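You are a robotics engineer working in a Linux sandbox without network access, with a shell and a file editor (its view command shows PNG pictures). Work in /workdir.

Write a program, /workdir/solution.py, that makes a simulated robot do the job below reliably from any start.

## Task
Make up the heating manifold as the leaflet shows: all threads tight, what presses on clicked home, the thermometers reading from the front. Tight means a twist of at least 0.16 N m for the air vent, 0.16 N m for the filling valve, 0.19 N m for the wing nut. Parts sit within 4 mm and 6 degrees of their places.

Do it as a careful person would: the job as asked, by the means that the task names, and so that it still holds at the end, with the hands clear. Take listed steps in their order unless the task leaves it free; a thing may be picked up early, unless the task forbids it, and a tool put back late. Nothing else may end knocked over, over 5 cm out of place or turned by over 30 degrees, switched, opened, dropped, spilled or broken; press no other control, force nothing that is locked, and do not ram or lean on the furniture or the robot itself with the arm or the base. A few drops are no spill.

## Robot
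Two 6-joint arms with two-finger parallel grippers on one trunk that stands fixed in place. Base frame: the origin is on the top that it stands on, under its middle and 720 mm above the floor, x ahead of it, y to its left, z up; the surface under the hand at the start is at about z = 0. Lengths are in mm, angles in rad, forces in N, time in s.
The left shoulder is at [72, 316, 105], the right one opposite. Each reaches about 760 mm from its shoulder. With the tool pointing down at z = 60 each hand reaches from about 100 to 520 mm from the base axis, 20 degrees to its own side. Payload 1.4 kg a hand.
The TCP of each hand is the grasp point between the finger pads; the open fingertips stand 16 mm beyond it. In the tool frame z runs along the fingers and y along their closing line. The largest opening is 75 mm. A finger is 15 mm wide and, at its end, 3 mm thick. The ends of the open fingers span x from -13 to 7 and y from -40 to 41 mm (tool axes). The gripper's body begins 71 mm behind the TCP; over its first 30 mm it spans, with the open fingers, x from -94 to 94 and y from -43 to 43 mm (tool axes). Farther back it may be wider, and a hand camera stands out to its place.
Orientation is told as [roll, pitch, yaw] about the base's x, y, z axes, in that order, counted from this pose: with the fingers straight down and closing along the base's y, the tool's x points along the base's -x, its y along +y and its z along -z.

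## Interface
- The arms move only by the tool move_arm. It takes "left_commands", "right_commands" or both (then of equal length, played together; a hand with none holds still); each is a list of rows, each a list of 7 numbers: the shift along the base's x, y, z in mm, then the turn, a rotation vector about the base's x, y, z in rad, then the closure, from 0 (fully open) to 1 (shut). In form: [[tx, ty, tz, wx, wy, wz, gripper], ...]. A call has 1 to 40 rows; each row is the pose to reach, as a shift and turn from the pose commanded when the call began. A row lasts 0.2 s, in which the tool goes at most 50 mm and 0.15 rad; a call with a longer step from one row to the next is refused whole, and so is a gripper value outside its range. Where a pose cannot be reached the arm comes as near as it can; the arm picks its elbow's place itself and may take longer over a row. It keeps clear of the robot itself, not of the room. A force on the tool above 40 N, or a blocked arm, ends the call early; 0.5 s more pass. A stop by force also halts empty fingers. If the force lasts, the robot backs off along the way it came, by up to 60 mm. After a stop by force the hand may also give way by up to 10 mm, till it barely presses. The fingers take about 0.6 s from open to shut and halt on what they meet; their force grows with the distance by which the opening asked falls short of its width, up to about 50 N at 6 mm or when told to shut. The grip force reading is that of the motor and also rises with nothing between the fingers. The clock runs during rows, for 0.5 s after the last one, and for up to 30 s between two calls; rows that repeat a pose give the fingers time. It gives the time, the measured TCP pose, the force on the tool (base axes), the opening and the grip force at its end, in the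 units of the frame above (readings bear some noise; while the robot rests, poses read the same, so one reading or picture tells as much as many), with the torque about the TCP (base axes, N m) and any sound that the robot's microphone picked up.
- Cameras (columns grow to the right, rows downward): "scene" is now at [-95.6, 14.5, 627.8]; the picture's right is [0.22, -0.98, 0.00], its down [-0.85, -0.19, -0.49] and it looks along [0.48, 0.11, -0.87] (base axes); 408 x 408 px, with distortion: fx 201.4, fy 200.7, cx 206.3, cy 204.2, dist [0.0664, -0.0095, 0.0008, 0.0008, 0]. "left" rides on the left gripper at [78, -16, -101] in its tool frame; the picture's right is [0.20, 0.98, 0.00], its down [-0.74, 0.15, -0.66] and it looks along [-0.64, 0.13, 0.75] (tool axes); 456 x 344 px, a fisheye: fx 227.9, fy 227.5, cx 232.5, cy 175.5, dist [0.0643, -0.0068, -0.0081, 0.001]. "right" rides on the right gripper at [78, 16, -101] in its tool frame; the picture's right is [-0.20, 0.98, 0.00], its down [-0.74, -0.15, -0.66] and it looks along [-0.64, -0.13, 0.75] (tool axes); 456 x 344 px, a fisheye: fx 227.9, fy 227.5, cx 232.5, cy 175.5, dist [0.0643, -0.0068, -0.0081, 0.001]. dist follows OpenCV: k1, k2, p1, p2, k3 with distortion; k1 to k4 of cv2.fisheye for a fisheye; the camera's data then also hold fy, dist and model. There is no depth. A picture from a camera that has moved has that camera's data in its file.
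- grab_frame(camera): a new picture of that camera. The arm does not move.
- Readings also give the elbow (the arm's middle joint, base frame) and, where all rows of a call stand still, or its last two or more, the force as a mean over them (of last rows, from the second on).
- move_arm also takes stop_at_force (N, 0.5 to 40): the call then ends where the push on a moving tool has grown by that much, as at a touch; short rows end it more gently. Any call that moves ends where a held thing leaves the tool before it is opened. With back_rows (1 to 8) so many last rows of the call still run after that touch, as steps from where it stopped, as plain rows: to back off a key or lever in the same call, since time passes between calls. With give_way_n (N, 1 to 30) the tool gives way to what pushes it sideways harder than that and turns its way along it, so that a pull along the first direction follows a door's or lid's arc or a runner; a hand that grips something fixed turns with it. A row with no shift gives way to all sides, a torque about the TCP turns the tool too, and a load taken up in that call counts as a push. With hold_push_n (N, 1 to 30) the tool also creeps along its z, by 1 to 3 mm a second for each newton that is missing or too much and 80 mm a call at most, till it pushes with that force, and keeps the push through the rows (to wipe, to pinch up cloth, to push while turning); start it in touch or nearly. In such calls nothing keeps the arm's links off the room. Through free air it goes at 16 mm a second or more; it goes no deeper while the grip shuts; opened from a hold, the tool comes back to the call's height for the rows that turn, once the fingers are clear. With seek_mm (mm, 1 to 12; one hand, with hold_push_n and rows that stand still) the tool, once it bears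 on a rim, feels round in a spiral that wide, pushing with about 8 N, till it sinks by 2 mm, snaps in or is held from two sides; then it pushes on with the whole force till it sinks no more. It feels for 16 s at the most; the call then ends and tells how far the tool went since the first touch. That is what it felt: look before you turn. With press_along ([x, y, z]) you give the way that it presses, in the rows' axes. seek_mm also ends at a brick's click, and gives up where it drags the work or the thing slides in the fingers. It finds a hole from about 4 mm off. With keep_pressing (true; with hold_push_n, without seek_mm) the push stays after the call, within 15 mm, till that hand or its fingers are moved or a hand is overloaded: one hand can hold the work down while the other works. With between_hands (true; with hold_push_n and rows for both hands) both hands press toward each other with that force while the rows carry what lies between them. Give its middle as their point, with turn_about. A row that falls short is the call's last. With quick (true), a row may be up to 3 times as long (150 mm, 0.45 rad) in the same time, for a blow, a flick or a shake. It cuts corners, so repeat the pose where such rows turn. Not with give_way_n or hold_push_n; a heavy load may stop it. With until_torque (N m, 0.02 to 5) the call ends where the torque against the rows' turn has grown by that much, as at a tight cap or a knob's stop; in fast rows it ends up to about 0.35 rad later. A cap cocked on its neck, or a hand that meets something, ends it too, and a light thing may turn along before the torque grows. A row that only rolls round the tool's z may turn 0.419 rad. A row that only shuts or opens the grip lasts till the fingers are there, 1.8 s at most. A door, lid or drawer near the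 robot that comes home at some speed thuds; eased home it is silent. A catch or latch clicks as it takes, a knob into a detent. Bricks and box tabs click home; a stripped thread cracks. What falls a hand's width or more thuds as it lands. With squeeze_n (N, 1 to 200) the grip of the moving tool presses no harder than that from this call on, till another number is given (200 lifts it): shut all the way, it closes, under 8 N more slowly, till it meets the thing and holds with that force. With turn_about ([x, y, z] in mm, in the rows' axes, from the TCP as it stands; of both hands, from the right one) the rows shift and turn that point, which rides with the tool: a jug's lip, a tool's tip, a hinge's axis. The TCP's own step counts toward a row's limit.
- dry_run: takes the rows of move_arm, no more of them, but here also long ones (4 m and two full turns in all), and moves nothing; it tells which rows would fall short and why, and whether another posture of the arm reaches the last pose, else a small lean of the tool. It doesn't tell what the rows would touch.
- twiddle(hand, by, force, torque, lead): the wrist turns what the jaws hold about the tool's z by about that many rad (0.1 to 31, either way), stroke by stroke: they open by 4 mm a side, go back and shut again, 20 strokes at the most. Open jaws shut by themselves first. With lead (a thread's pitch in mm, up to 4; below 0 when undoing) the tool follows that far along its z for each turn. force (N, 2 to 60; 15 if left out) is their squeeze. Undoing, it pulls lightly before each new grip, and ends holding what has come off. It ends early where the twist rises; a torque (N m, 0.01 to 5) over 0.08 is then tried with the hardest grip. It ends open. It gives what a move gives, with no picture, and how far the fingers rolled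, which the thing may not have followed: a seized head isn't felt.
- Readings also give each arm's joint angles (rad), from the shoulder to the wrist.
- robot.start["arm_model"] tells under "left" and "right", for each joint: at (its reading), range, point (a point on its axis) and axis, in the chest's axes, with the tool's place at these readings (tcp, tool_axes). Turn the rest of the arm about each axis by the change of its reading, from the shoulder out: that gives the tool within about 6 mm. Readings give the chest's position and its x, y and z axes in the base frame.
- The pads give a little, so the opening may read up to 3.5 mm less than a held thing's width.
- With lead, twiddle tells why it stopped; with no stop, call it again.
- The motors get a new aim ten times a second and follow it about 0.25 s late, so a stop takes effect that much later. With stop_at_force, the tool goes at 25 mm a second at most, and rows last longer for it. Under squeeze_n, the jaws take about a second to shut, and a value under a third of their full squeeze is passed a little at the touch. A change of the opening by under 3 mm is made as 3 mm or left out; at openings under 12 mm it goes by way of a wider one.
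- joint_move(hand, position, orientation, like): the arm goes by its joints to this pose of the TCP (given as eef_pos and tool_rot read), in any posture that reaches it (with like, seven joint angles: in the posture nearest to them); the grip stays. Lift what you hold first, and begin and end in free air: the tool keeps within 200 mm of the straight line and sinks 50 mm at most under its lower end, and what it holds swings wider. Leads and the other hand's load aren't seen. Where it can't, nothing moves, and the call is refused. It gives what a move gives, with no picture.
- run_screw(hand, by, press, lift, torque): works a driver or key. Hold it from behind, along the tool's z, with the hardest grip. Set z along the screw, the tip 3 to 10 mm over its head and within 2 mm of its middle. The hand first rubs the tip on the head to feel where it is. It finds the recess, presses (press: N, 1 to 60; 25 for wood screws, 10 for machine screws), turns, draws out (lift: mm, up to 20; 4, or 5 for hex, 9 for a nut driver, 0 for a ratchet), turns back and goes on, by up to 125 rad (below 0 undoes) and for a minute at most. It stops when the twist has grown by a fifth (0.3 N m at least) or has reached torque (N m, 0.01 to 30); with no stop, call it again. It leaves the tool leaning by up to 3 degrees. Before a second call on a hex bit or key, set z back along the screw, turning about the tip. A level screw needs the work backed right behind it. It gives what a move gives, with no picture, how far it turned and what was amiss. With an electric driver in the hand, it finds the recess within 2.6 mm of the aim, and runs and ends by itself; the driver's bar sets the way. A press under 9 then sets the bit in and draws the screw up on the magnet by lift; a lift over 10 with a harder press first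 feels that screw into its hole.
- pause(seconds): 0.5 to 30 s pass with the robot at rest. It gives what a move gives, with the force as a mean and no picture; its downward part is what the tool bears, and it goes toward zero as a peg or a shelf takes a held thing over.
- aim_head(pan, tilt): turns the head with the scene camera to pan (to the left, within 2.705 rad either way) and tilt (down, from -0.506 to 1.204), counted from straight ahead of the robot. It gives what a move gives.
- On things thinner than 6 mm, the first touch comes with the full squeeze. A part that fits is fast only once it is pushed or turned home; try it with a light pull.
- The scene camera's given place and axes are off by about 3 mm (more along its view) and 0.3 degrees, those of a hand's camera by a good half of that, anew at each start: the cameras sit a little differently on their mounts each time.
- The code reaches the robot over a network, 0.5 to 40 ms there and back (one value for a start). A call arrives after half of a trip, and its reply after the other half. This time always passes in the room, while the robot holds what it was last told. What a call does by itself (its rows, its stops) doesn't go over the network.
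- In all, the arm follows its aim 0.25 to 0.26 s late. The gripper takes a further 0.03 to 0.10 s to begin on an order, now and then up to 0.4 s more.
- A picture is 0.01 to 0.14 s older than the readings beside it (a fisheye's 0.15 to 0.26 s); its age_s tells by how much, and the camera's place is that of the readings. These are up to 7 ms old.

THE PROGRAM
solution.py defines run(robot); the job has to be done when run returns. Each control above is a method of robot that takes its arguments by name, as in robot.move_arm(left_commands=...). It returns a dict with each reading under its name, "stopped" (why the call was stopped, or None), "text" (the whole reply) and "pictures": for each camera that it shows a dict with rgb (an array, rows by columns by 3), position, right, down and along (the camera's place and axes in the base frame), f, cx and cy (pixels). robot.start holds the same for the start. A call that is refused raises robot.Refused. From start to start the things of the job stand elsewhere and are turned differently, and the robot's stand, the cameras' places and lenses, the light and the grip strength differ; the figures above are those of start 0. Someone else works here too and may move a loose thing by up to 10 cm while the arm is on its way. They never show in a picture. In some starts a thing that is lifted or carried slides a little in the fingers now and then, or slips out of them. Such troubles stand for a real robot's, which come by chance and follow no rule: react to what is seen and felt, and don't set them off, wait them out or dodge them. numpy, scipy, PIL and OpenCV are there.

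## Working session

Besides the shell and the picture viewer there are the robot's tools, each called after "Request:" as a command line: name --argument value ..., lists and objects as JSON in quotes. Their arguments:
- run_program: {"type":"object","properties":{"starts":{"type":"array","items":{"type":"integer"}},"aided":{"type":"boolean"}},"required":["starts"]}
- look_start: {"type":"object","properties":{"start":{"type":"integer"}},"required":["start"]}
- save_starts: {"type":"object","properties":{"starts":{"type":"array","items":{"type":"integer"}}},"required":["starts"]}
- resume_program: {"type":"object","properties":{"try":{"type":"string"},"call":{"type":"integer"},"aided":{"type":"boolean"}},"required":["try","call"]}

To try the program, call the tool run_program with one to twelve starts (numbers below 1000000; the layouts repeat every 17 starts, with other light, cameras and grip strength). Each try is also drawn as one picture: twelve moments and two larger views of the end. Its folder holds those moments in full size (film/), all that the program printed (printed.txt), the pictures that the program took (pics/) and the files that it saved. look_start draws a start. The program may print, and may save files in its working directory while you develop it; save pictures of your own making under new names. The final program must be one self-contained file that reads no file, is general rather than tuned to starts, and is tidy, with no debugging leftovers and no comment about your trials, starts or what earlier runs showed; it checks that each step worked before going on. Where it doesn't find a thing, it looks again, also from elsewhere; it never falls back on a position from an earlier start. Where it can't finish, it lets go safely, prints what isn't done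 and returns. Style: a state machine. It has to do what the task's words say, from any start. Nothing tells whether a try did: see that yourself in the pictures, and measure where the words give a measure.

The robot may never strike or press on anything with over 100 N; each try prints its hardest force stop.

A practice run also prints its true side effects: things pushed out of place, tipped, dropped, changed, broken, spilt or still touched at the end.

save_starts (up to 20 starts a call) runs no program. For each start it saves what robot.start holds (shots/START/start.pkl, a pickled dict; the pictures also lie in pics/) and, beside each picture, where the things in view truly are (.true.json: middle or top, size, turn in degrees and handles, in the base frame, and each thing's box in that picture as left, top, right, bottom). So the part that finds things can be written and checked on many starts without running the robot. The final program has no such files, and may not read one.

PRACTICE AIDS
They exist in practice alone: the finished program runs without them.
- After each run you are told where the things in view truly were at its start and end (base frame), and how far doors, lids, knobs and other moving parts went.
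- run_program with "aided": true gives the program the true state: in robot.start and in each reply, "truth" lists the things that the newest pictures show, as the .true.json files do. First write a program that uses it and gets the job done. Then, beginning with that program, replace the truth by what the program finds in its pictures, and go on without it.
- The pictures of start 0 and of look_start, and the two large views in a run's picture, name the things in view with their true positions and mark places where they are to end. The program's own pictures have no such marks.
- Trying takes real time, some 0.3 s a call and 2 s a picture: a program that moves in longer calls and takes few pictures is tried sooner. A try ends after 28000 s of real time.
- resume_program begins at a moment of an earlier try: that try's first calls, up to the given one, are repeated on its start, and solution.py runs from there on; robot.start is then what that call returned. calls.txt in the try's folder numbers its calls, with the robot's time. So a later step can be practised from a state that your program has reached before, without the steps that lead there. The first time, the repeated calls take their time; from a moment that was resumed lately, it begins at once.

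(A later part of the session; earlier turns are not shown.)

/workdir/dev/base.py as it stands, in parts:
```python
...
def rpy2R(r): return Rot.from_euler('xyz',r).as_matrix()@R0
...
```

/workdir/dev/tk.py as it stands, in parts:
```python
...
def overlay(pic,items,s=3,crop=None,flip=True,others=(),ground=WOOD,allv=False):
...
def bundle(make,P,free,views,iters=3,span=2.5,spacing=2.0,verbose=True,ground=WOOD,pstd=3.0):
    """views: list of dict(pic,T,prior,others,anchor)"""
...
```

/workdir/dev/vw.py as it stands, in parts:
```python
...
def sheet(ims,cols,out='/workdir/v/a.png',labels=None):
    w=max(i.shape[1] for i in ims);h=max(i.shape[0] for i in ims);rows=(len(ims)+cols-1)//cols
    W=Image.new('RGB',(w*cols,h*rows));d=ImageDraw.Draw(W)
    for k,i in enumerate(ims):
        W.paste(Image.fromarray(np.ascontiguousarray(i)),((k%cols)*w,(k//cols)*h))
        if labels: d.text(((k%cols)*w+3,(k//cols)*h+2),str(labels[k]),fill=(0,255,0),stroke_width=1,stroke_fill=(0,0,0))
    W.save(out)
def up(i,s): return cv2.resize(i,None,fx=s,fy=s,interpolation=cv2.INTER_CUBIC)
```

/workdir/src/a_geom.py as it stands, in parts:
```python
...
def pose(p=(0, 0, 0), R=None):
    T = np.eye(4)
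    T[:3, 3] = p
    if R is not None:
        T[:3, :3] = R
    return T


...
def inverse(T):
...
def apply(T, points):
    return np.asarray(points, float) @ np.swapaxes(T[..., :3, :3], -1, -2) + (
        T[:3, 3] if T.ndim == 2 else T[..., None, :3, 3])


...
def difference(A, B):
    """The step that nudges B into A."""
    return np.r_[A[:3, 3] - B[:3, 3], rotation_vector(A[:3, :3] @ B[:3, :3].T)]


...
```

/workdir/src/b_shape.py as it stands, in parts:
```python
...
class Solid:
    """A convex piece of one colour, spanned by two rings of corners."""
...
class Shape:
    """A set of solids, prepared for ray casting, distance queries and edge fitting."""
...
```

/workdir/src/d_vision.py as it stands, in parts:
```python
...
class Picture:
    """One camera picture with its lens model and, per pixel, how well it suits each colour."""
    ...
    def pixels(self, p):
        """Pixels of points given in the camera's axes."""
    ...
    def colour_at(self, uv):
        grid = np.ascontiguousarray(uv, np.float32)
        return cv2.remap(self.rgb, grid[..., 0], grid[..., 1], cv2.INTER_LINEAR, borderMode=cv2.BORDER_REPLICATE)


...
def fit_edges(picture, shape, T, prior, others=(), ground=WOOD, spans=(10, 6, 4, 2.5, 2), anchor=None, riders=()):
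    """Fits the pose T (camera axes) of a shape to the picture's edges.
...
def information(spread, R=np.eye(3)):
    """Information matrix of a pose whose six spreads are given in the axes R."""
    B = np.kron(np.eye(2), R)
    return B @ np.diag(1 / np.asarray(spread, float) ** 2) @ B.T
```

```bash
cd /workdir; cat dev/base.py dev/exhead.py dev/tk.py dev/vw.py dev/expl4.py dev/t1.py dev/t3.py
```

```text
import numpy as np, cv2, pickle, time, math
from scipy.spatial.transform import Rotation as Rot
R0=np.diag([-1.,1.,-1.])
def rpy2R(r): return Rot.from_euler('xyz',r).as_matrix()@R0
def R2rpy(R): return Rot.from_matrix(R@R0.T).as_euler('xyz')
def rv(v): return Rot.from_rotvec(v).as_matrix()
def logR(R): return Rot.from_matrix(R).as_rotvec()
def Rz(a): return rv([0,0,a])
def Ry(a): return rv([0,a,0])
def Rx(a): return rv([a,0,0])
J=[0,1,3,4,5,6]
class Kin:
    def __init__(s,m,chest):
        s.at=np.array(m['at'])[J]; s.rng=np.array(m['range'])[J]
        s.pt=np.array(m['point'])[J]+chest; ax=np.array(m['axis'])[J]; s.ax=ax/np.linalg.norm(ax,axis=1)[:,None]
        s.tcp=np.array(m['tcp'])+chest
        u,_,vt=np.linalg.svd(np.array(m['tool_axes']).T); s.R=u@vt
    def fk(s,q,full=False):
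        R=np.eye(3);t=np.zeros(3);P=[];A=[]
        for i in range(6):
            P.append(R@s.pt[i]+t);A.append(R@s.ax[i])
            Ri=rv(s.ax[i]*(q[i]-s.at[i]))
            t=t+R@(s.pt[i]-Ri@s.pt[i]); R=R@Ri
        if full: return R@s.tcp+t,R@s.R,np.array(P),np.array(A)
        return R@s.tcp+t,R@s.R
def project(cam,P):
    P=np.asarray(P,float).reshape(-1,3)
    M=np.array([cam['right'],cam['down'],cam['along']])
    c=(P-cam['position'])@M.T
    d=cam['dist']
    if cam['model']=='fisheye':
        r=np.hypot(c[:,0],c[:,1])+1e-9; th=np.arctan2(r,c[:,2])
        td=th*(1+d[0]*th**2+d[1]*th**4+d[2]*th**6+d[3]*th**8)
        x=c[:,0]/r*td;y=c[:,1]/r*td
    else:
        a=c[:,0]/c[:,2];b=c[:,1]/c[:,2];r2=a*a+b*b
        k=1+d[0]*r2+d[1]*r2**2+d[4]*r2**3
        x=a*k+2*d[2]*a*b+d[3]*(r2+2*a*a);y=b*k+d[2]*(r2+2*b*b)+2*d[3]*a*b
    return np.stack([cam['f']*x+cam['cx'],cam['fy']*y+cam['cy']],1)
def rays(cam,uv):
    uv=np.asarray(uv,float).reshape(-1,2)
    x=(uv[:,0]-cam['cx'])/cam['f'];y=(uv[:,1]-cam['cy'])/cam['fy'];d=cam['dist']
    if cam['model']=='fisheye':
        td=np.hypot(x,y)+1e-12;th=td.copy()
        for _ in range(12): th=td/(1+d[0]*th**2+d[1]*th**4+d[2]*th**6+d[3]*th**8)
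        c=np.stack([x/td*np.sin(th),y/td*np.sin(th),np.cos(th)],1)
    else:
        a,b=x.copy(),y.copy()
        for _ in range(15):
            r2=a*a+b*b;k=1+d[0]*r2+d[1]*r2**2+d[4]*r2**3
            a,b=(x-2*d[2]*a*b-d[3]*(r2+2*a*a))/k,(y-d[2]*(r2+2*b*b)-2*d[3]*a*b)/k
        c=np.stack([a,b,np.ones_like(a)],1);c/=np.linalg.norm(c,axis=1)[:,None]
    return c@np.array([cam['right'],cam['down'],cam['along']])
def onplane(cam,uv,z=0):
    r=rays(cam,uv);return cam['position']+r*((z-cam['position'][2])/r[:,2])[:,None]
def ortho(cam,x0,x1,y0,y1,z=0,s=1.0):
    X,Y=np.meshgrid(np.arange(x1,x0,-s),np.arange(y1,y0,-s),indexing='ij')
    uv=project(cam,np.stack([X,Y,0*X+z],-1)).reshape(X.shape+(2,)).astype(np.float32)
    return cv2.remap(cam['rgb'],uv[...,0],uv[...,1],cv2.INTER_CUBIC)
QLO=np.array([-2.583,-1.535,0.035,-1.535,0.035,-2.059]);QHI=np.array([3.019,2.059,3.054,1.535,3.106,2.059])
FORE=np.hypot(245,60);FANG=math.atan2(60,245)
def fk(h,q,full=False):
    sg=1 if h=='right' else -1
    a=sg*q[0];er=np.array([math.cos(a),math.sin(a),0]);et=np.array([-math.sin(a),math.cos(a),0]);ez=np.array([0,0,1.])
    d=lambda t:math.sin(t)*er+math.cos(t)*ez
    S=np.array([60,-300*sg,105.1])+20*er
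    E=S+264*d(q[1]);K=E+FORE*d(q[1]+q[2]-FANG);th=q[1]+q[2]+q[3]
    W=K+74*d(th)
    de=-sg*(q[4]-math.pi/2)
    z=math.cos(de)*d(th)+math.sin(de)*et
    x0=d(th+math.pi/2);y0=np.cross(z,x0);r=sg*q[5]
    x=math.cos(r)*x0+math.sin(r)*y0
    R=np.array([x,np.cross(z,x),z]).T
    p=W+166.2*z+44*x
    return (p,R,np.array([S,E,K,W])) if full else (p,R)
def ik(h,p,R):
    sg=1 if h=='right' else -1
    x,z=R[:,0],R[:,2]
    W=np.asarray(p,float)-166.2*z-44*x-np.array([60,-300*sg,105.1])
    a=math.atan2(W[1],W[0]);er=np.array([math.cos(a),math.sin(a),0]);et=np.array([-math.sin(a),math.cos(a),0])
    de=math.asin(max(-1,min(1,z@et)));th=math.atan2(z@er,z[2])%(2*math.pi)
    u=math.hypot(W[0],W[1])-20-74*math.sin(th);v=W[2]-74*math.cos(th)
    c=(u*u+v*v-264**2-FORE**2)/(2*264*FORE)
    if abs(c)>1: return None
    b=math.acos(c);q2=math.atan2(u,v)-math.atan2(FORE*math.sin(b),264+FORE*math.cos(b));q3=b+FANG
    x0=math.cos(th)*er-math.sin(th)*np.array([0,0,1.]);y0=np.cross(z,x0)
    return np.array([sg*a,q2,q3,th-q2-q3,math.pi/2-sg*de,sg*math.atan2(x@y0,x@x0)])
def margin(h,p,R):
    q=ik(h,p,R)
    return -9 if q is None else min((q-QLO).min(),(QHI-q).min(),q[2]-0.55)
class Arm:
    def __init__(s,robot,h):
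        s.r=robot;s.h=h;s.last=robot.start
        s.p=np.array(robot.start[h+'_eef_pos']);s.R=rpy2R(robot.start[h+'_tool_rot']);s.g=0
        robot.joint_move(hand=h,position=list(s.p),orientation=list(robot.start[h+'_tool_rot']))
    def go(s,p,R=None,g=None,step=35,astep=0.11,hold=2,**kw):
        R=s.R if R is None else R; g=s.g if g is None else g
        assert margin(s.h,p,R)>0.01,(p,R2rpy(R))
        q0=ik(s.h,s.p,s.R);q1=ik(s.h,p,R)
        for n in range(1,38):
            P=[fk(s.h,q0+(q1-q0)*k/n) for k in range(n+1)]
            if all(np.linalg.norm(a[0]-b[0])<step and np.linalg.norm(logR(a[1]@b[1].T))<astep for a,b in zip(P,P[1:])): break
        rows=[list(a-s.p)+list(logR(b@s.R.T))+[g] for a,b in P[1:]]
        rows+=[rows[-1]]*hold
        t=time.time()
        o=s.r.move_arm(**{s.h+'_commands':[[float(v) for v in r] for r in rows]},**kw)
        s.p=np.array(p,float);s.R=R;s.g=g;s.last=o
        MOV.append((s.h,q1,o,time.time()-t))
        if 0: print(s.h,'cmd',np.round(s.p,1),np.round(R2rpy(R),3),'got',o[s.h+'_eef_pos'],o[s.h+'_tool_rot'],'dq',np.round(np.array(o[s.h+'_joint angles'])[J]-q1,3),o[s.h+'_force'],o['stopped'],'%.2fs'%(time.time()-t),[k for k in o if 'reach' in k])
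        assert not o['stopped']
        return o
LOG=[];MOV=[]
def snap(robot,cam,tag='',a=None):
    o=robot.grab_frame(camera=cam)
    LOG.append((cam,tag,o['pictures'][cam],a.last if a else None));return o
def run(robot):
    t0=time.time()
    try: main(robot)
    finally: pickle.dump(LOG,open('log.pkl','wb'));pickle.dump(MOV,open('mov.pkl','wb'));print('real',time.time()-t0,t0)
import sys,glob,pickle,time,json,os
sys.path.insert(0,'/workdir/dev')
from vw import sheet,up
import numpy as np
np.set_printoptions(precision=3,suppress=True,linewidth=220)
for _f in sorted(glob.glob('/workdir/src/*.py')): exec(compile(open(_f).read(),_f,'exec'))
def overlay(pic,items,s=3,crop=None,flip=True,others=(),ground=WOOD,allv=False):
    im=up(pic.rgb.astype(np.uint8),s).copy();UV=[]
    for sh,T in items:
        oth=[x for x in items if x[0] is not sh or x[1] is not T]+list(others)
        if allv:
            point,along,fa,fb,solid=sh.edges();sg=point-inverse(T)[:3,3];idx=np.nonzero((fa*sg).sum(1)*(fb*sg).sum(1)<0)[0]
            p=apply(T,point[idx]);d,_=first_hit([(sh,T)]+oth,unit(p));idx=idx[d>np.linalg.norm(p,axis=1)-1.5]
        else: idx=outline(pic,sh,T,oth,ground)[0]
        uv=pic.pixels(apply(T,sh.edges()[0][idx]));UV.append(uv)
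        for u,v in (uv+0.5)*s-0.5: cv2.circle(im,(int(round(u)),int(round(v))),1 if s>2 else 0,(0,255,0),-1)
    if crop is not None:
        if np.isscalar(crop):
            c=pic.pixels(apply(items[0][1],items[0][0].corners.mean(0)));crop=(c[0]-crop,c[1]-crop,c[0]+crop,c[1]+crop)
        x0,y0,x1,y1=[int(v) for v in crop];P=400
        im=cv2.copyMakeBorder(im,P*s,P*s,P*s,P*s,cv2.BORDER_CONSTANT)[(y0+P)*s:(y1+P)*s,(x0+P)*s:(x1+P)*s]
    return im[::-1,::-1] if flip and pic.fisheye else im
def bundle(make,P,free,views,iters=3,span=2.5,spacing=2.0,verbose=True,ground=WOOD,pstd=3.0):
    """views: list of dict(pic,T,prior,others,anchor)"""
    P=dict(P);P0=dict(P)
    for it in range(iters):
        sh=Shape(make(P),spacing);E=sh.edges()
        D=[]
        for k in free:
            Q=dict(P);Q[k]+=1e-5;e=Shape(make(Q),spacing).edges()[0]
            if len(e)!=len(E[0]): Q[k]-=2e-5;e=Shape(make(Q),spacing).edges()[0];D.append((E[0]-e)/1e-5)
            else: D.append((e-E[0])/1e-5)
        D=np.array(D);n=len(free);H=np.eye(n)/pstd**2;g=np.array([P0[k]-P[k] for k in free])/pstd**2;res=[]
        for v in views:
            pic=v['pic'];sp=span if it==iters-1 or span<3 else span
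            f=fit_edges(pic,sh,v['T'],v['prior'],v.get('others',()),v.get('ground',ground),spans=(sp,sp),anchor=v.get('anchor'));v['T']=T=f.pose;v['fit']=f
            if f.count<6: continue
            idx,normal,found,q,inner,outer=f.edges
            p=apply(T,E[0][idx]);uv=pic.pixels(p);miss=((found-uv)*normal).sum(1)
            rate=np.stack([((pic.pixels(p+0.1*e)-uv)*normal).sum(1)/0.1 for e in np.eye(3)],1)
            J=np.c_[rate,np.cross(p-T[:3,3],rate)];K=np.einsum('knj,nj->nk',D[:,idx],rate@T[:3,:3])
            w=q/(1+(miss/(0.4*sp))**2)**2/0.25
            A=np.linalg.inv(J.T@(J*w[:,None])+v['prior']);B=K.T@(J*w[:,None]);gj=J.T@(w*miss)-v['prior']@difference(T,v.get('anchor',T))
            H+=K.T@(K*w[:,None])-B@A@B.T;g+=K.T@(w*miss)-B@A@gj;res.append(np.c_[miss,q,inner,outer])
        C=np.linalg.inv(H);d=C@g
        for k,x in zip(free,d): P[k]+=x
    res=np.vstack(res)
    if verbose:
        print(', '.join(f'{k}={P[k]:.2f}({s:.2f})' for k,s in zip(free,np.sqrt(np.diag(C)))))
        for a,b in sorted({(int(a),int(b)) for a,b in res[:,2:]}):
            m=res[(res[:,2]==a)&(res[:,3]==b)&(res[:,1]>0.1),0]
            if len(m)>30: print('  %d/%d n=%d med %.2f mad %.2f;'%(a,b,len(m),np.median(m),1.48*np.median(np.abs(m-np.median(m)))),end='')
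        print()
    return P
import sys;sys.path.insert(0,'/workdir/dev')
from base import *
from PIL import Image,ImageDraw
np.set_printoptions(precision=3,suppress=True,linewidth=200)
def sheet(ims,cols,out='/workdir/v/a.png',labels=None):
    w=max(i.shape[1] for i in ims);h=max(i.shape[0] for i in ims);rows=(len(ims)+cols-1)//cols
    W=Image.new('RGB',(w*cols,h*rows));d=ImageDraw.Draw(W)
    for k,i in enumerate(ims):
        W.paste(Image.fromarray(np.ascontiguousarray(i)),((k%cols)*w,(k//cols)*h))
        if labels: d.text(((k%cols)*w+3,(k//cols)*h+2),str(labels[k]),fill=(0,255,0),stroke_width=1,stroke_fill=(0,0,0))
    W.save(out)
def up(i,s): return cv2.resize(i,None,fx=s,fy=s,interpolation=cv2.INTER_CUBIC)
def main(robot):
    A={h:Arm(robot,h) for h in ['right','left']}
    for h in A:
        sg=1 if h=='right' else -1
        A[h].go([400,-420*sg,200],rpy2R([0,-0.5,0]))
    l,r=A['left'],A['right']
    l.go([300,110,270],rpy2R([0,-1.35,-1.3]))
    r.go([400,-250,150],rpy2R([0,-0.3,0]))
    for k,(yaw,g) in enumerate([(0,0),(0,1),(1.57,0),(1.57,1),(0.8,1),(0.8,0),(-0.8,0),(-1.45,0),(-1.45,1)]):
        R=rv([0.0,-.15,0])@rpy2R([0,0,yaw]);p=np.array([340,-80,125])+R@[44,0,0]
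        if margin('right',p,R)<0.02: print('skip',k);continue
        o=r.go(p,R,g=g,hold=4);snap(robot,'left','grip',r);snap(robot,'right','self',r)
        if 'short' in o['text']: print(k,o['text'][-400:]);break
    r.go([400,-200,200],rpy2R([0,-0.5,0]));l.go([400,420,200],rpy2R([0,-0.5,0]))
    r.go([430,0,140],rpy2R([0,-0.4,0.4]))
    for g in [0,.2,.4,.6,.8,1]: r.go(r.p,g=g,hold=4);snap(robot,'right','self2',r)
    r.go([400,-400,200],rpy2R([0,-0.5,0]));l.go([430,100,140],rpy2R([0,-0.4,-0.4]))
    for g in [0,.2,.4,.6,.8,1]: l.go(l.p,g=g,hold=4);snap(robot,'left','self2',l)
from tk import *
L=pickle.load(open('/workdir/runs/004_start0/log.pkl','rb'))
def flat(P):
    return [box(P['x0'],P['x1'],-P['w'],P['w'],0,P['t'],WHITE),box(30,80,-100,100,P['t'],P['t']+.1,RED),box(-80,-30,-100,100,P['t'],P['t']+.1,BLUE)]
def plate(P):
    t=P['t'];S=flat(P)
    for y in (-P['ry'],P['ry']):
        S.append(box(-P['rl'],P['rl'],y-P['rw'],y+P['rw'],t,P['rh'],DARK))
        for x in (-55,55):
            for s in (-1,1):
                a,b,c=x+s*P['li'],x+s*P['lo'],x+s*P['lc']
                S.append(box(min(a,b),max(a,b),y-P['rw'],y+P['rw'],P['rh'],P['lh'],DARK))
        S.append(barrel(P['sr'],P['rh'],P['sh'],STEEL,y=y))
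    fx,a,b,w,h=P['fx'],P['fa'],P['fb'],P['fw'],P['fh']
    S+=[box(fx-a-w,fx-a,-b-w,b+w,t,h,DARK),box(fx+a,fx+a+w,-b-w,b+w,t,h,DARK),box(fx-a,fx+a,-b-w,-b,t,h,DARK),box(fx-a,fx+a,b,b+w,t,h,DARK)]
    return S
P=dict(x0=-90,x1=145,w=150,t=3,ry=120,rl=82,rw=10,rh=20,li=17,lo=23,lc=19,lh=38,sr=4,sh=85,fx=115,fa=23,fb=56,fw=3,fh=11)
if __name__=='__main__':
  sh=Shape(plate(P),3);fl=Shape(flat(P),3);ims=[];V=[]
  for i in [6,7,8,9,10,17,18,19,20,21]:
    pic=Picture(L[i][2]);C=inverse(pic.pose);T0=C@shift(402.5,50,0)
    best=None;t=time.time()
    for k in range(12):
        d=np.random.randn(6)*[2,2,2,.04,.04,.04]*(k>0)
        T=pose(d[:3],rotation(d[3:]))@T0
        f=fit_edges(pic,fl,T,information([20]*3+[.1]*3),spans=(20,14,10,6,4,2.5,2))
        if best is None or f.count>best.count: best=f
    f=best
    print(i,f.support,f.count,difference(shift(402.5,50,0)@inverse(f.pose),pic.pose),time.time()-t)
    V.append(dict(pic=pic,T=f.pose,prior=information([20]*3+[.1]*3)))
    if i in (8,9,10,20): ims.append(overlay(pic,[(sh,f.pose)],3,crop=(60,0,400,230),allv=True))
  sheet(ims,2);pickle.dump([v['T'] for v in V],open('/workdir/v/T.pkl','wb'))
from tk import *
import base
from scipy.optimize import least_squares
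P,V=pickle.load(open('/workdir/v/cal.pkl','rb'))
def FK(h,q): p,R=base.fk(h,q);return pose(p,R)
def campose(d): return Picture(d).pose
def levers(h,q):
    # gravity torque on each joint (N m) for rough masses
    p,R,(S,E,K,W)=base.fk(h,q,True)
    ms=[(1.2,(S+E)/2,1),(1.0,(E+K)/2,2),(0.45,(K+W)/2,3),(0.9,W+80*R[:,2]+10*R[:,0],5)]
    out=np.zeros(6)
    for j in range(6):
        dq=q.copy();dq[j]+=1e-5;p2,R2,(S2,E2,K2,W2)=base.fk(h,dq,True)
        m2=[(S2+E2)/2,(E2+K2)/2,(K2+W2)/2,W2+80*R2[:,2]+10*R2[:,0]]
        out[j]=-sum(m*9.81e-3*(b[2]-a[2])/1e-5 for (m,a,_),b in zip(ms,m2))
    return out
if __name__=='__main__':
 for st in [0,2,3]:
  MOV=pickle.load(open(f'/workdir/runs/005_start{st}/mov.pkl','rb'))
  cmd={m[2]['t']:m[1] for m in MOV}
  for h in ['right','left']:
    U=[v for v in V if v['st']==st and v['h']==h and v['tag']=='cal' and v['sup']>0.6]
    Q=[];M=[]
    for v in U:
        r=v['read'];Tt=pose(r[h+'_eef_pos'],base.rpy2R(r[h+'_tool_rot']));Q.append(np.array(r[h+'_joint angles'])[base.J])
        M.append(difference(inverse(FK(h,Q[-1]))@campose(v['data']),np.eye(4)))
    M0=nudged(np.eye(4),np.mean(M,0));G=np.array([levers(h,q) for q in Q]);E=np.array([cmd[v['read']['t']]-q for v,q in zip(U,Q)])
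    if st==0: print(M0,np.std(M,0))
    def res(x,mode,raw=False):
        out=[]
        for v,q,g,e in zip(U,Q,G,E):
            qq=q+x[:6]
            if mode>0: qq=qq+x[15:21]*g
            if mode>1: qq=qq+x[21:27]*np.tanh(g/0.05)
            if mode>2: qq=qq+x[27:33]*np.clip(e/0.01,-1,1)
            C=FK(h,qq)@nudged(M0,x[6:12]);Ct=nudged(v['W'],np.r_[x[12:15],0,0,0])@inverse(v['T'])
            d=difference(Ct@inverse(M0),C@inverse(M0));out.append(d*[1,1,1,200,200,200])
        if raw: return np.array(out)
        return np.r_[np.ravel(out),x[:6]/.1,x[6:9]/2,x[9:12]/.003,x[12:15]/5,x[15:]/.1]
    for mode in range(4):
        r=least_squares(res,np.zeros(33),args=(mode,),loss='soft_l1');x=r.x
        print(st,h,mode,'rms',res(x,mode,True).std(0).round(2),'off',x[:6],'mnt',x[6:9].round(1),'W',x[12:15].round(1))
        if mode>0: print('      flex',x[15:21],'play',x[21:27],'dir',x[27:33])
```

View /workdir/start0/pics/000_scene.png

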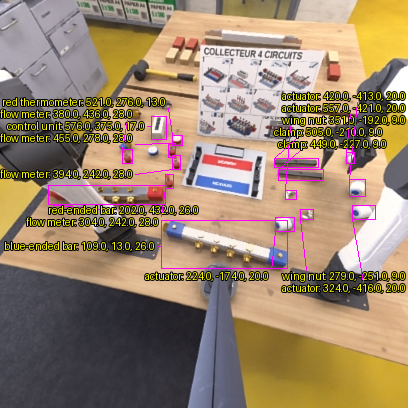

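```bash
cd /workdir; cat > dev/t8.py <<'E'
from tk import *
L=pickle.load(open('/workdir/runs/008_start0/log.pkl','rb'))
print([(i,l[0],l[1],l[3]['right_width'],l[3]['left_width']) for i,l in enumerate(L)])
G=[i for i,l in enumerate(L) if l[1]=='grip']
sheet([L[i][2]['rgb'][::-1,::-1] for i in G],3,labels=G)
G=[i for i,l in enumerate(L) if l[1]=='self2']
sheet([L[i][2]['rgb'][::-1,::-1] for i in G],3,labels=G,out='/workdir/v/b.png')
E
cd dev; python t8.py
```

```text
[(0, 'left', 'grip', 75.0, 75.0), (1, 'right', 'self', 75.0, 75.0), (2, 'left', 'grip', 0.0, 75.0), (3, 'right', 'self', 0.0, 75.0), (4, 'left', 'grip', 74.8, 75.0), (5, 'right', 'self', 74.8, 75.0), (6, 'left', 'grip', 0.0, 75.0), (7, 'right', 'self', 0.0, 75.0), (8, 'left', 'grip', 0.0, 75.0), (9, 'right', 'self', 0.0, 75.0), (10, 'left', 'grip', 75.0, 75.0), (11, 'right', 'self', 75.0, 75.0), (12, 'left', 'grip', 75.0, 75.0), (13, 'right', 'self', 75.0, 75.0), (14, 'right', 'self2', 75.0, 75.0), (15, 'right', 'self2', 60.0, 75.0), (16, 'right', 'self2', 45.0, 75.0), (17, 'right', 'self2', 30.0, 75.0), (18, 'right', 'self2', 15.0, 75.0), (19, 'right', 'self2', 0.0, 75.0), (20, 'left', 'self2', 0.0, 75.0), (21, 'left', 'self2', 0.0, 60.0), (22, 'left', 'self2', 0.0, 45.0), (23, 'left', 'self2', 0.0, 30.0), (24, 'left', 'self2', 0.0, 15.0), (25, 'left', 'self2', 0.0, 0.0)]
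```

View /workdir/v/a.png

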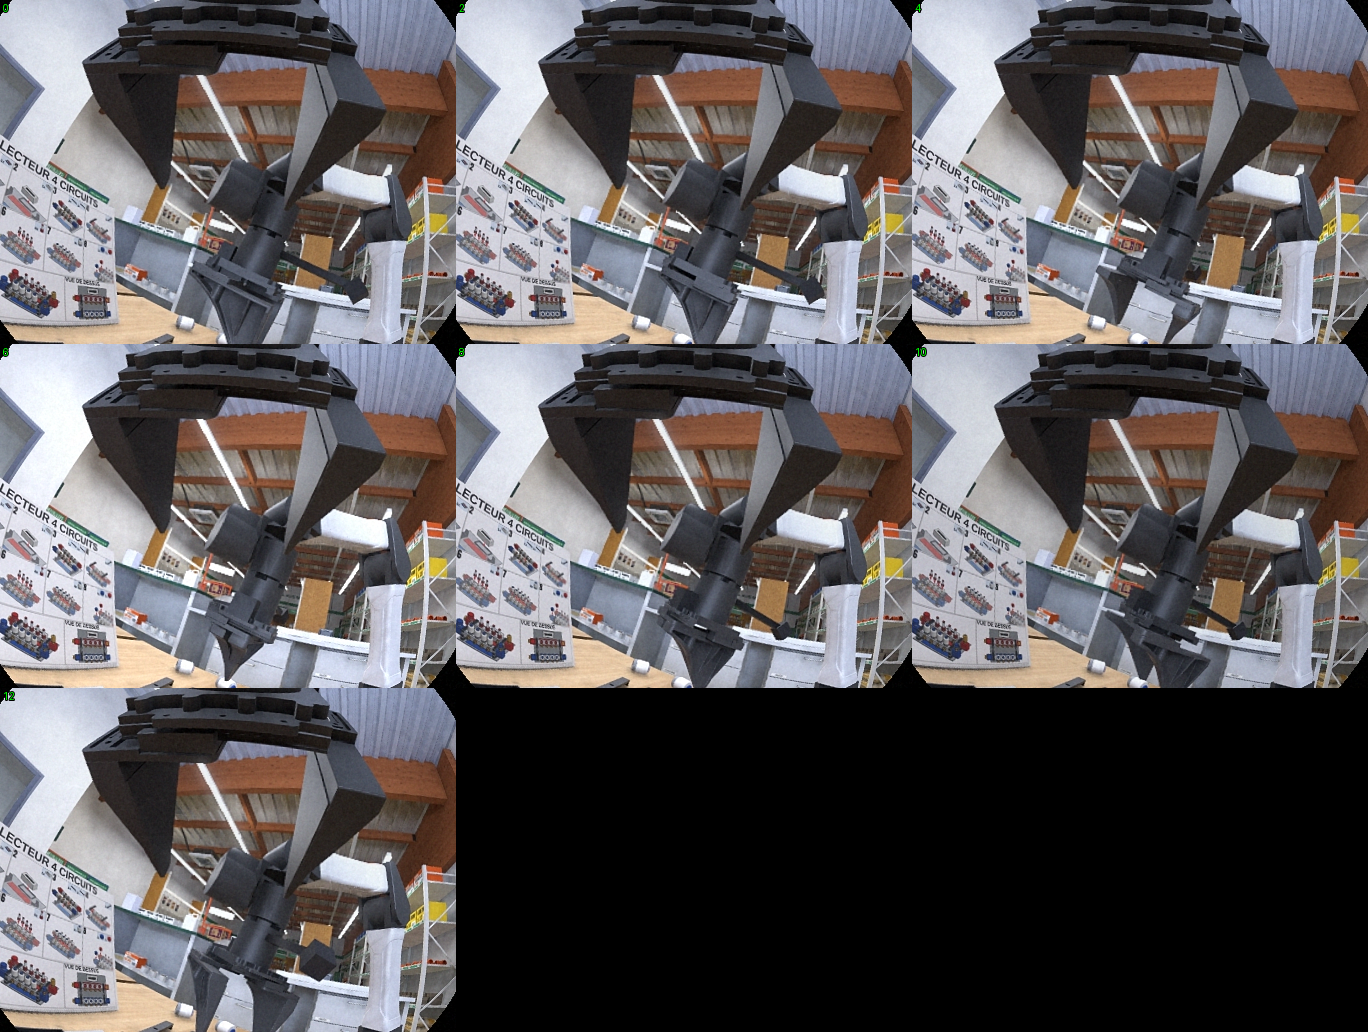

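View /workdir/v/b.png

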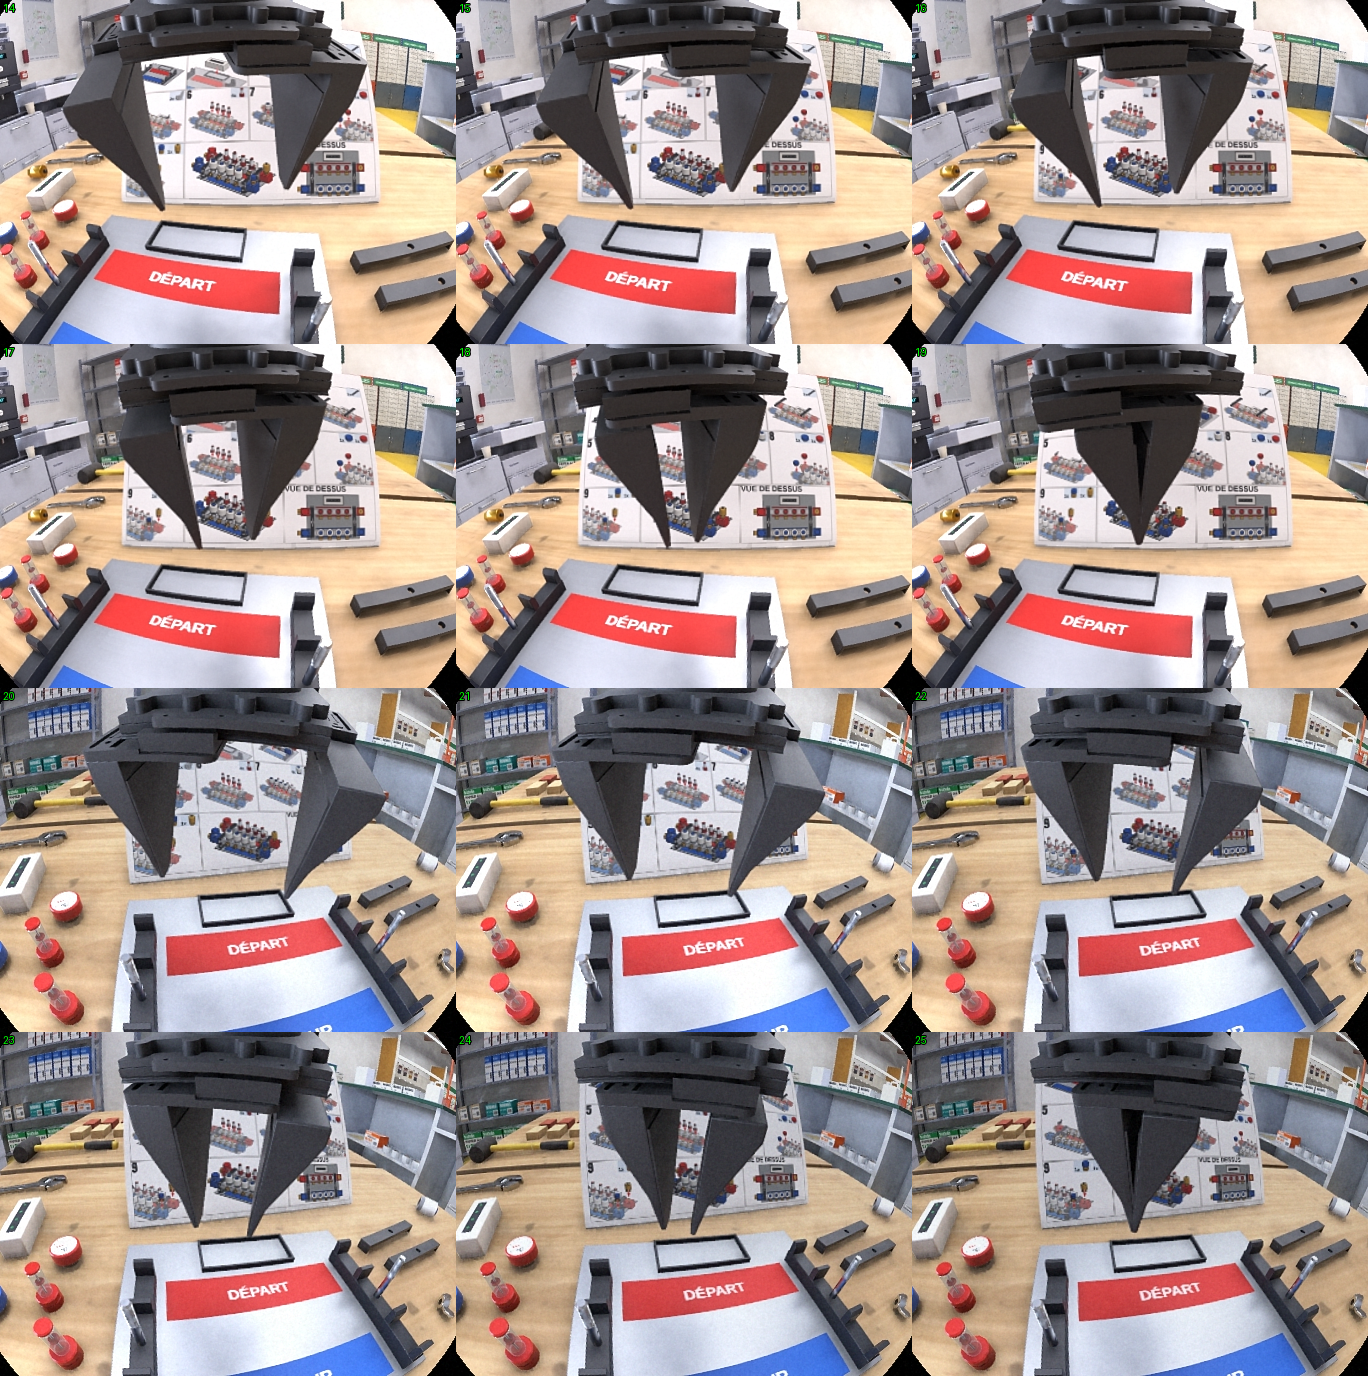

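```bash
cd /workdir; cat > dev/t8.py <<'E'
from tk import *
L=pickle.load(open('/workdir/runs/008_start0/log.pkl','rb'))
G=[0,2,4,6,8,12]
def gam(i): return (255*(i/255.)**0.6).astype(np.uint8)
sheet([up(gam(L[i][2]['rgb'][::-1,::-1][200:344,170:320]),3) for i in G],3,labels=G)
sheet([up(gam(L[i][2]['rgb'][::-1,::-1][0:230,50:390]),3) for i in (14,17)],1,out='/workdir/v/b.png')
E
cd dev; python t8.py
```

```text
(no output)
```

View /workdir/v/a.png

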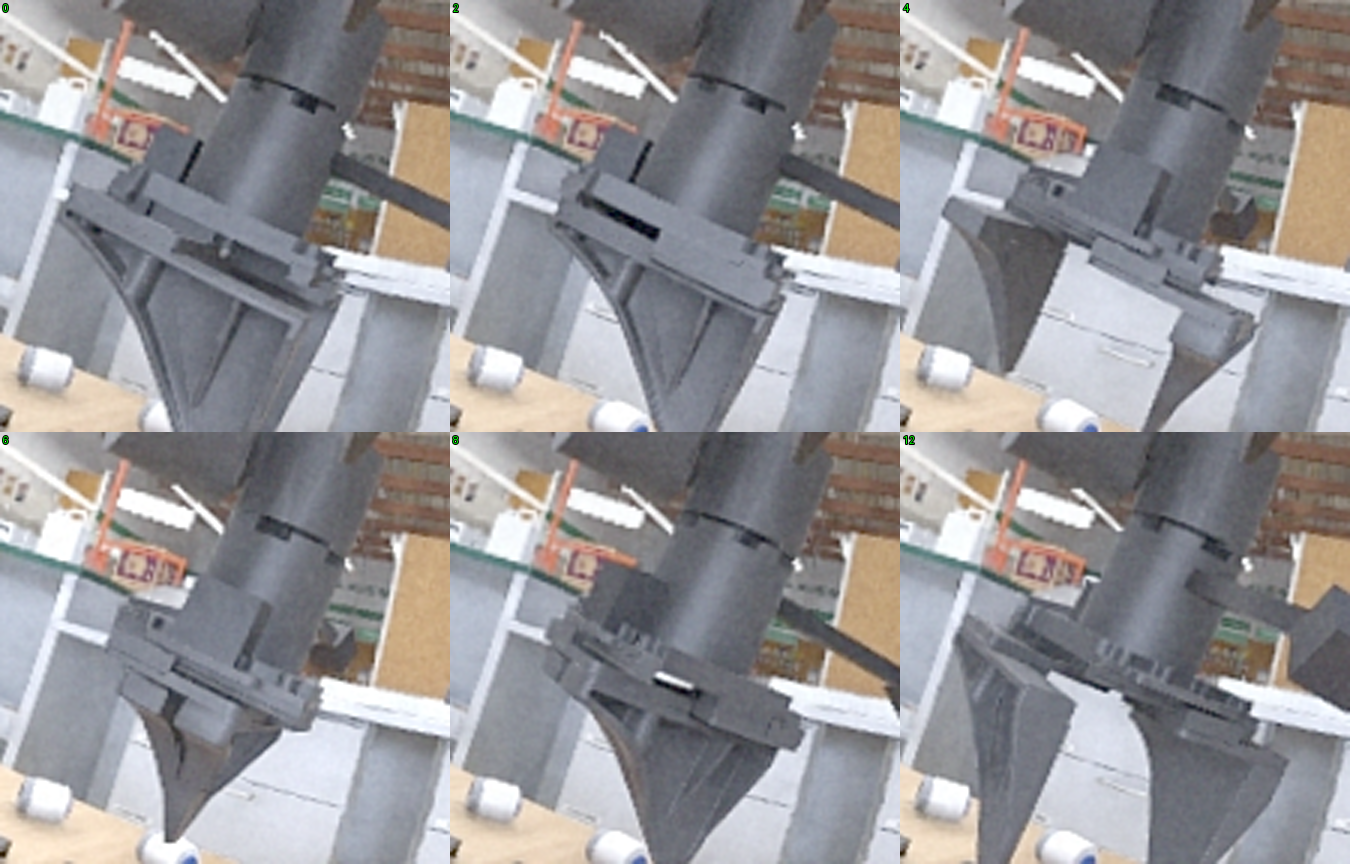

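View /workdir/v/b.png

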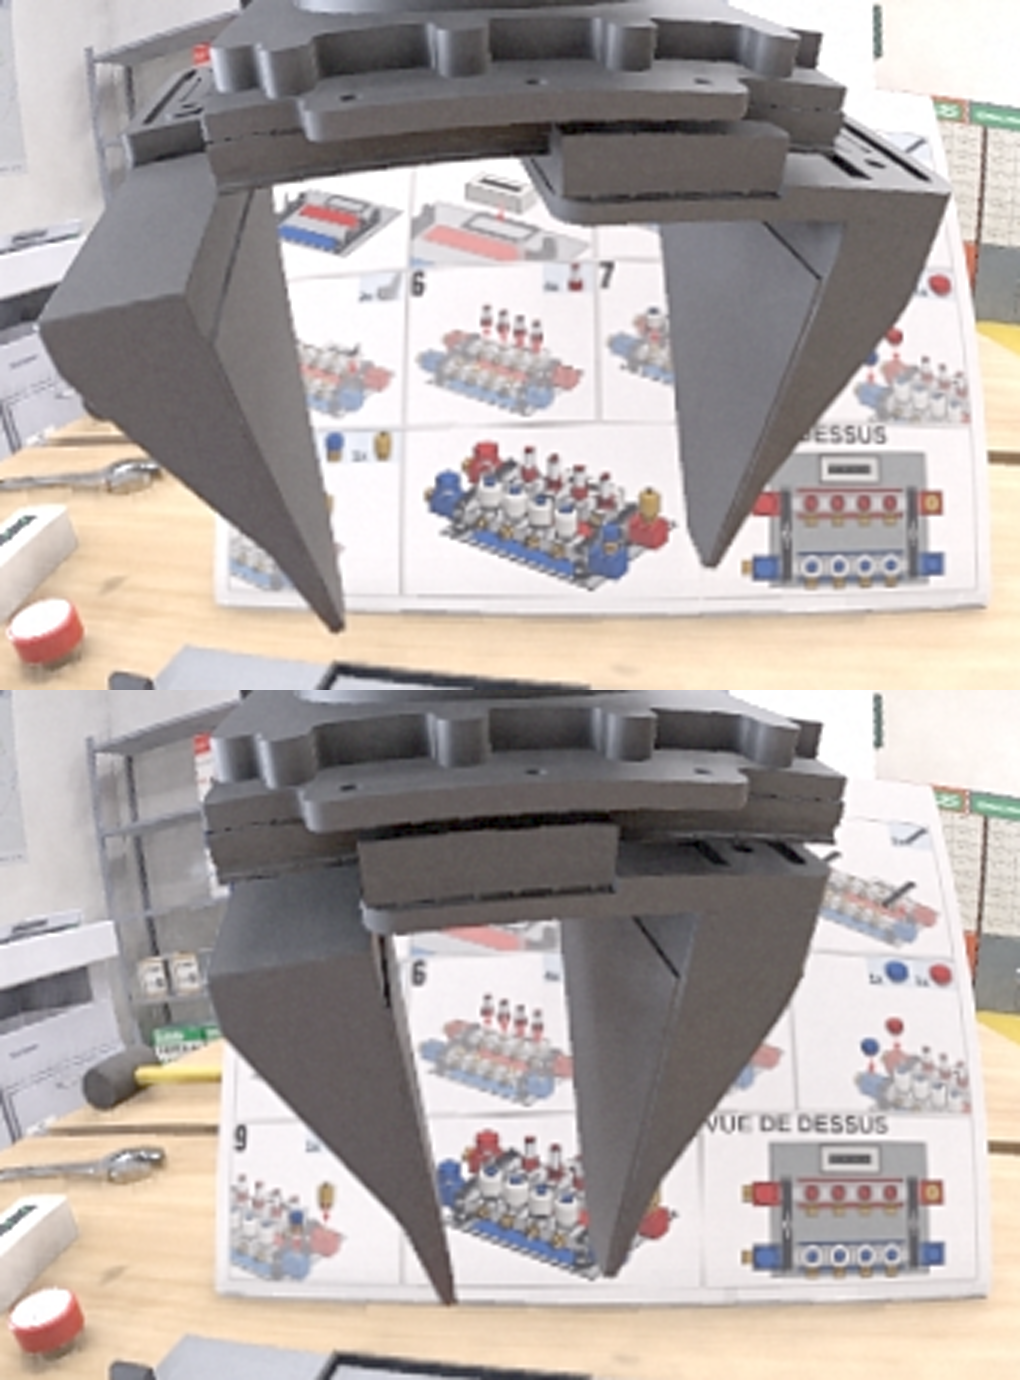

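```bash
cd /workdir; cat > dev/t8.py <<'E'
from tk import *
import base
L=pickle.load(open('/workdir/runs/008_start0/log.pkl','rb'))
def gam(i): return (255*(i/255.)**0.6).astype(np.uint8)
ims=[]
for i,h in((14,'right'),(20,'left')):
    pic=Picture(L[i][2]);r=L[i][3];Tt=pose(r[h+'_eef_pos'],base.rpy2R(r[h+'_tool_rot']));M=inverse(Tt)@pic.pose;print(M)
    for y in(37.5,-37.5):
        s=5;X,Z=np.meshgrid(np.arange(-100,30,1/s),np.arange(-90,30,1/s))
        uv=pic.pixels(apply(inverse(M),np.stack([X,0*X+y,Z],-1)))
        im=gam(pic.colour_at(uv)).copy()
        for x in range(-100,30,10): cv2.line(im,((x+100)*s,0),((x+100)*s,600),(0,255,0) if x else (255,0,0),1)
        for z in range(-90,30,10): cv2.line(im,(0,(z+90)*s),(650,(z+90)*s),(0,255,0) if z else (255,0,0),1)
        ims.append(im)
sheet(ims,2)
E
cd dev; python t8.py
```

```text
[[  -0.205   -0.739   -0.642   77.107]
 [   0.979   -0.153   -0.135   16.041]
 [   0.002   -0.656    0.755 -101.002]
 [   0.       0.       0.       1.   ]]
[[   0.202   -0.739   -0.643   78.332]
 [   0.979    0.153    0.132  -15.961]
 [   0.001   -0.656    0.755 -101.267]
 [   0.       0.       0.       1.   ]]
```

View /workdir/v/a.png

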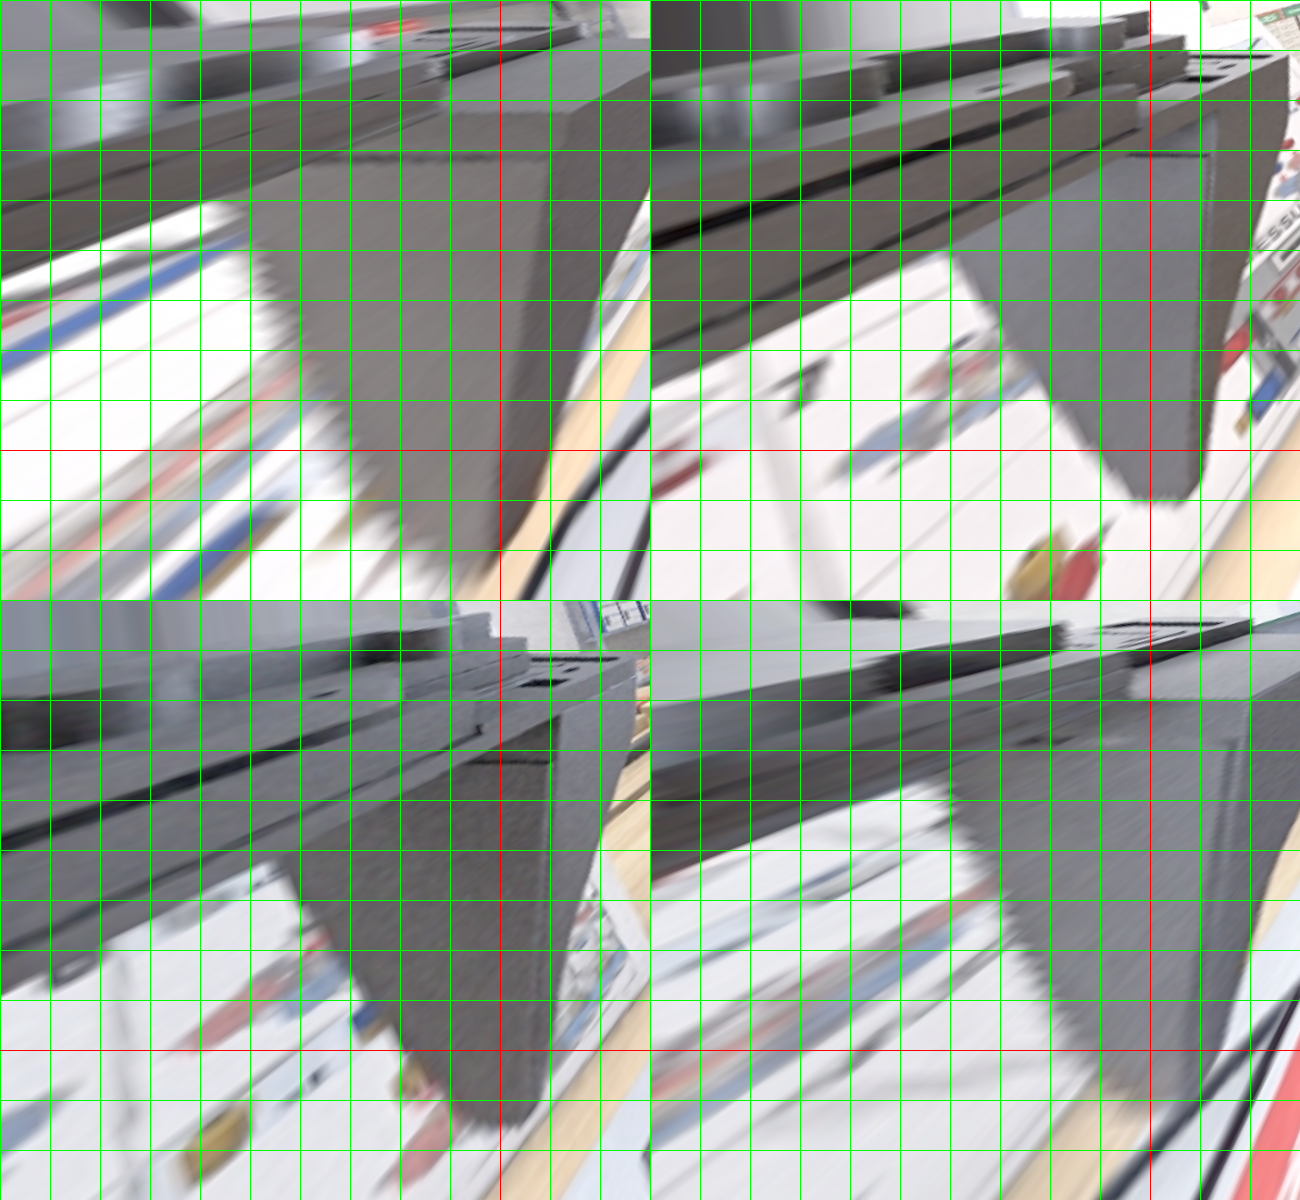

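```bash
cd /workdir; cat > dev/t9.py <<'E'
from tk import *
import base
def finger(P,w,s):
    lv=[(P['z0'],P['b0'],P['f0'],P['t0']),(P['z1'],P['b1'],P['f1'],P['t1']),(-20,P['b2'],P['f2'],P['t2']),(-45,P['b3'],P['f3'],P['t3'])]
    R=[[(b,s*w/2,z),(f,s*w/2,z),(f,s*(w/2+t),z),(b,s*(w/2+t*.8),z)] for z,b,f,t in lv]
    S=[Solid(a,b,HAND) for a,b in zip(R,R[1:])]
    S.append(Solid(R[-1],[(-70,s*w/2,-68),(12,s*w/2,-68),(12,s*(w/2+24),-68),(-70,s*(w/2+20),-68)],HAND,edges=False))
    return S
def hand(P,w=75):
    return finger(P,w,1)+finger(P,w,-1)+[box(-94,10,-43,43,-90,-68,HAND,edges=False)]
P=dict(z0=16,b0=-6,f0=6,t0=2,z1=2,b1=-16,f1=7,t1=4,b2=-31,f2=8,t2=10,b3=-50,f3=9,t3=19)
def mount(h):
    s=1 if h=='right' else -1
    u,_,vt=np.linalg.svd(np.array([(-.204*s,.979,0),(-.739,-.154*s,-.656),(-.642,-.134*s,.755)]).T)
    return pose((78,16*s,-101),u@vt)
if __name__=='__main__':
  V=[];MM=[]
  for st in range(17):
    S=pickle.load(open(f'/workdir/shots/{st}/start.pkl','rb'))
    for h in('right','left'):
        pic=Picture(S['pictures'][h]);M=inverse(pose(S[h+'_eef_pos'],base.rpy2R(S[h+'_tool_rot'])))@pic.pose
        T0=inverse(M);pr=information([2.5]*3+[.004]*3);MM.append(difference(M,mount(h)))
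        f=fit_edges(pic,Shape(hand(P)),T0,pr,ground=ANY,spans=(12,8,5,3))
        V.append(dict(pic=pic,T=f.pose,anchor=T0,prior=pr,h=h,M=M))
  print(np.mean(MM,0),np.std(MM,0))
  fr=[k for k in P if k!='z1']
  P=bundle(hand,P,fr,V,iters=4,span=4,ground=ANY)
  P=bundle(hand,P,fr,V,iters=4,span=2,ground=ANY)
  for h in('right','left'):
    for nm,D in(('vs given',[difference(inverse(v['T']),v['M']) for v in V if v['h']==h]),('vs nominal',[difference(inverse(v['T']),mount(h)) for v in V if v['h']==h])):
        print(h,nm,np.mean(D,0),np.std(D,0))
  print([round(v['fit'].support,2) for v in V]);print(np.sqrt(np.diag(V[0]['fit'].cov)))
  sheet([overlay(v['pic'],[(Shape(hand(P)),v['T'])],2,crop=(50,110,400,344),ground=ANY) for v in V[:4]],2)
  print({k:round(float(v),2) for k,v in P.items()})
E
cd dev; python t9.py
```

```text
[-0.361  0.014  0.016 -0.    -0.001  0.   ] [0.386 0.457 0.194 0.001 0.001 0.002]
z0=13.34(0.11), b0=-4.26(0.43), f0=6.19(0.40), t0=2.79(0.07), b1=-14.90(0.41), f1=7.36(0.41), t1=3.56(0.09), b2=-29.72(0.41), f2=9.51(0.41), t2=6.17(0.09), b3=-46.03(0.43), f3=10.50(0.43), t3=15.66(0.21)
  8/9 n=4639 med 0.00 mad 0.35;
z0=11.57(0.12), b0=-3.93(0.43), f0=6.49(0.40), t0=2.59(0.08), b1=-13.37(0.41), f1=7.51(0.41), t1=3.34(0.10), b2=-28.43(0.41), f2=9.12(0.41), t2=6.15(0.09), b3=-44.96(0.43), f3=10.18(0.43), t3=15.47(0.21)
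  8/9 n=4509 med 0.01 mad 0.21;
right vs given [-0.12  -0.522 -3.515 -0.008 -0.001  0.003] [1.772 1.396 1.911 0.002 0.001 0.001]
right vs nominal [-0.428 -0.35  -3.617 -0.008 -0.001  0.002] [1.753 1.208 1.91  0.002 0.001 0.001]
left vs given [-0.082  1.095 -3.483  0.006 -0.    -0.003] [1.469 1.152 0.994 0.001 0.001 0.001]
left vs nominal [-0.497  0.95  -3.348  0.006 -0.001 -0.002] [1.474 0.986 1.025 0.001 0.001 0.001]
[0.95, 0.99, 0.97, 0.99, 0.97, 1.0, 0.94, 0.98, 0.95, 0.97, 0.93, 0.99, 1.0, 0.99, 0.96, 0.99, 0.99, 1.0, 0.93, 0.99, 0.96, 1.0, 0.91, 0.99, 0.93, 1.0, 0.96, 0.99, 0.97, 0.97, 0.95, 0.97, 0.87, 0.97]
[0.099 0.131 0.227 0.003 0.003 0.002]
{'z0': 11.57, 'b0': -3.93, 'f0': 6.49, 't0': 2.59, 'z1': 2.0, 'b1': -13.37, 'f1': 7.51, 't1': 3.34, 'b2': -28.43, 'f2': 9.12, 't2': 6.15, 'b3': -44.96, 'f3': 10.18, 't3': 15.47}
```

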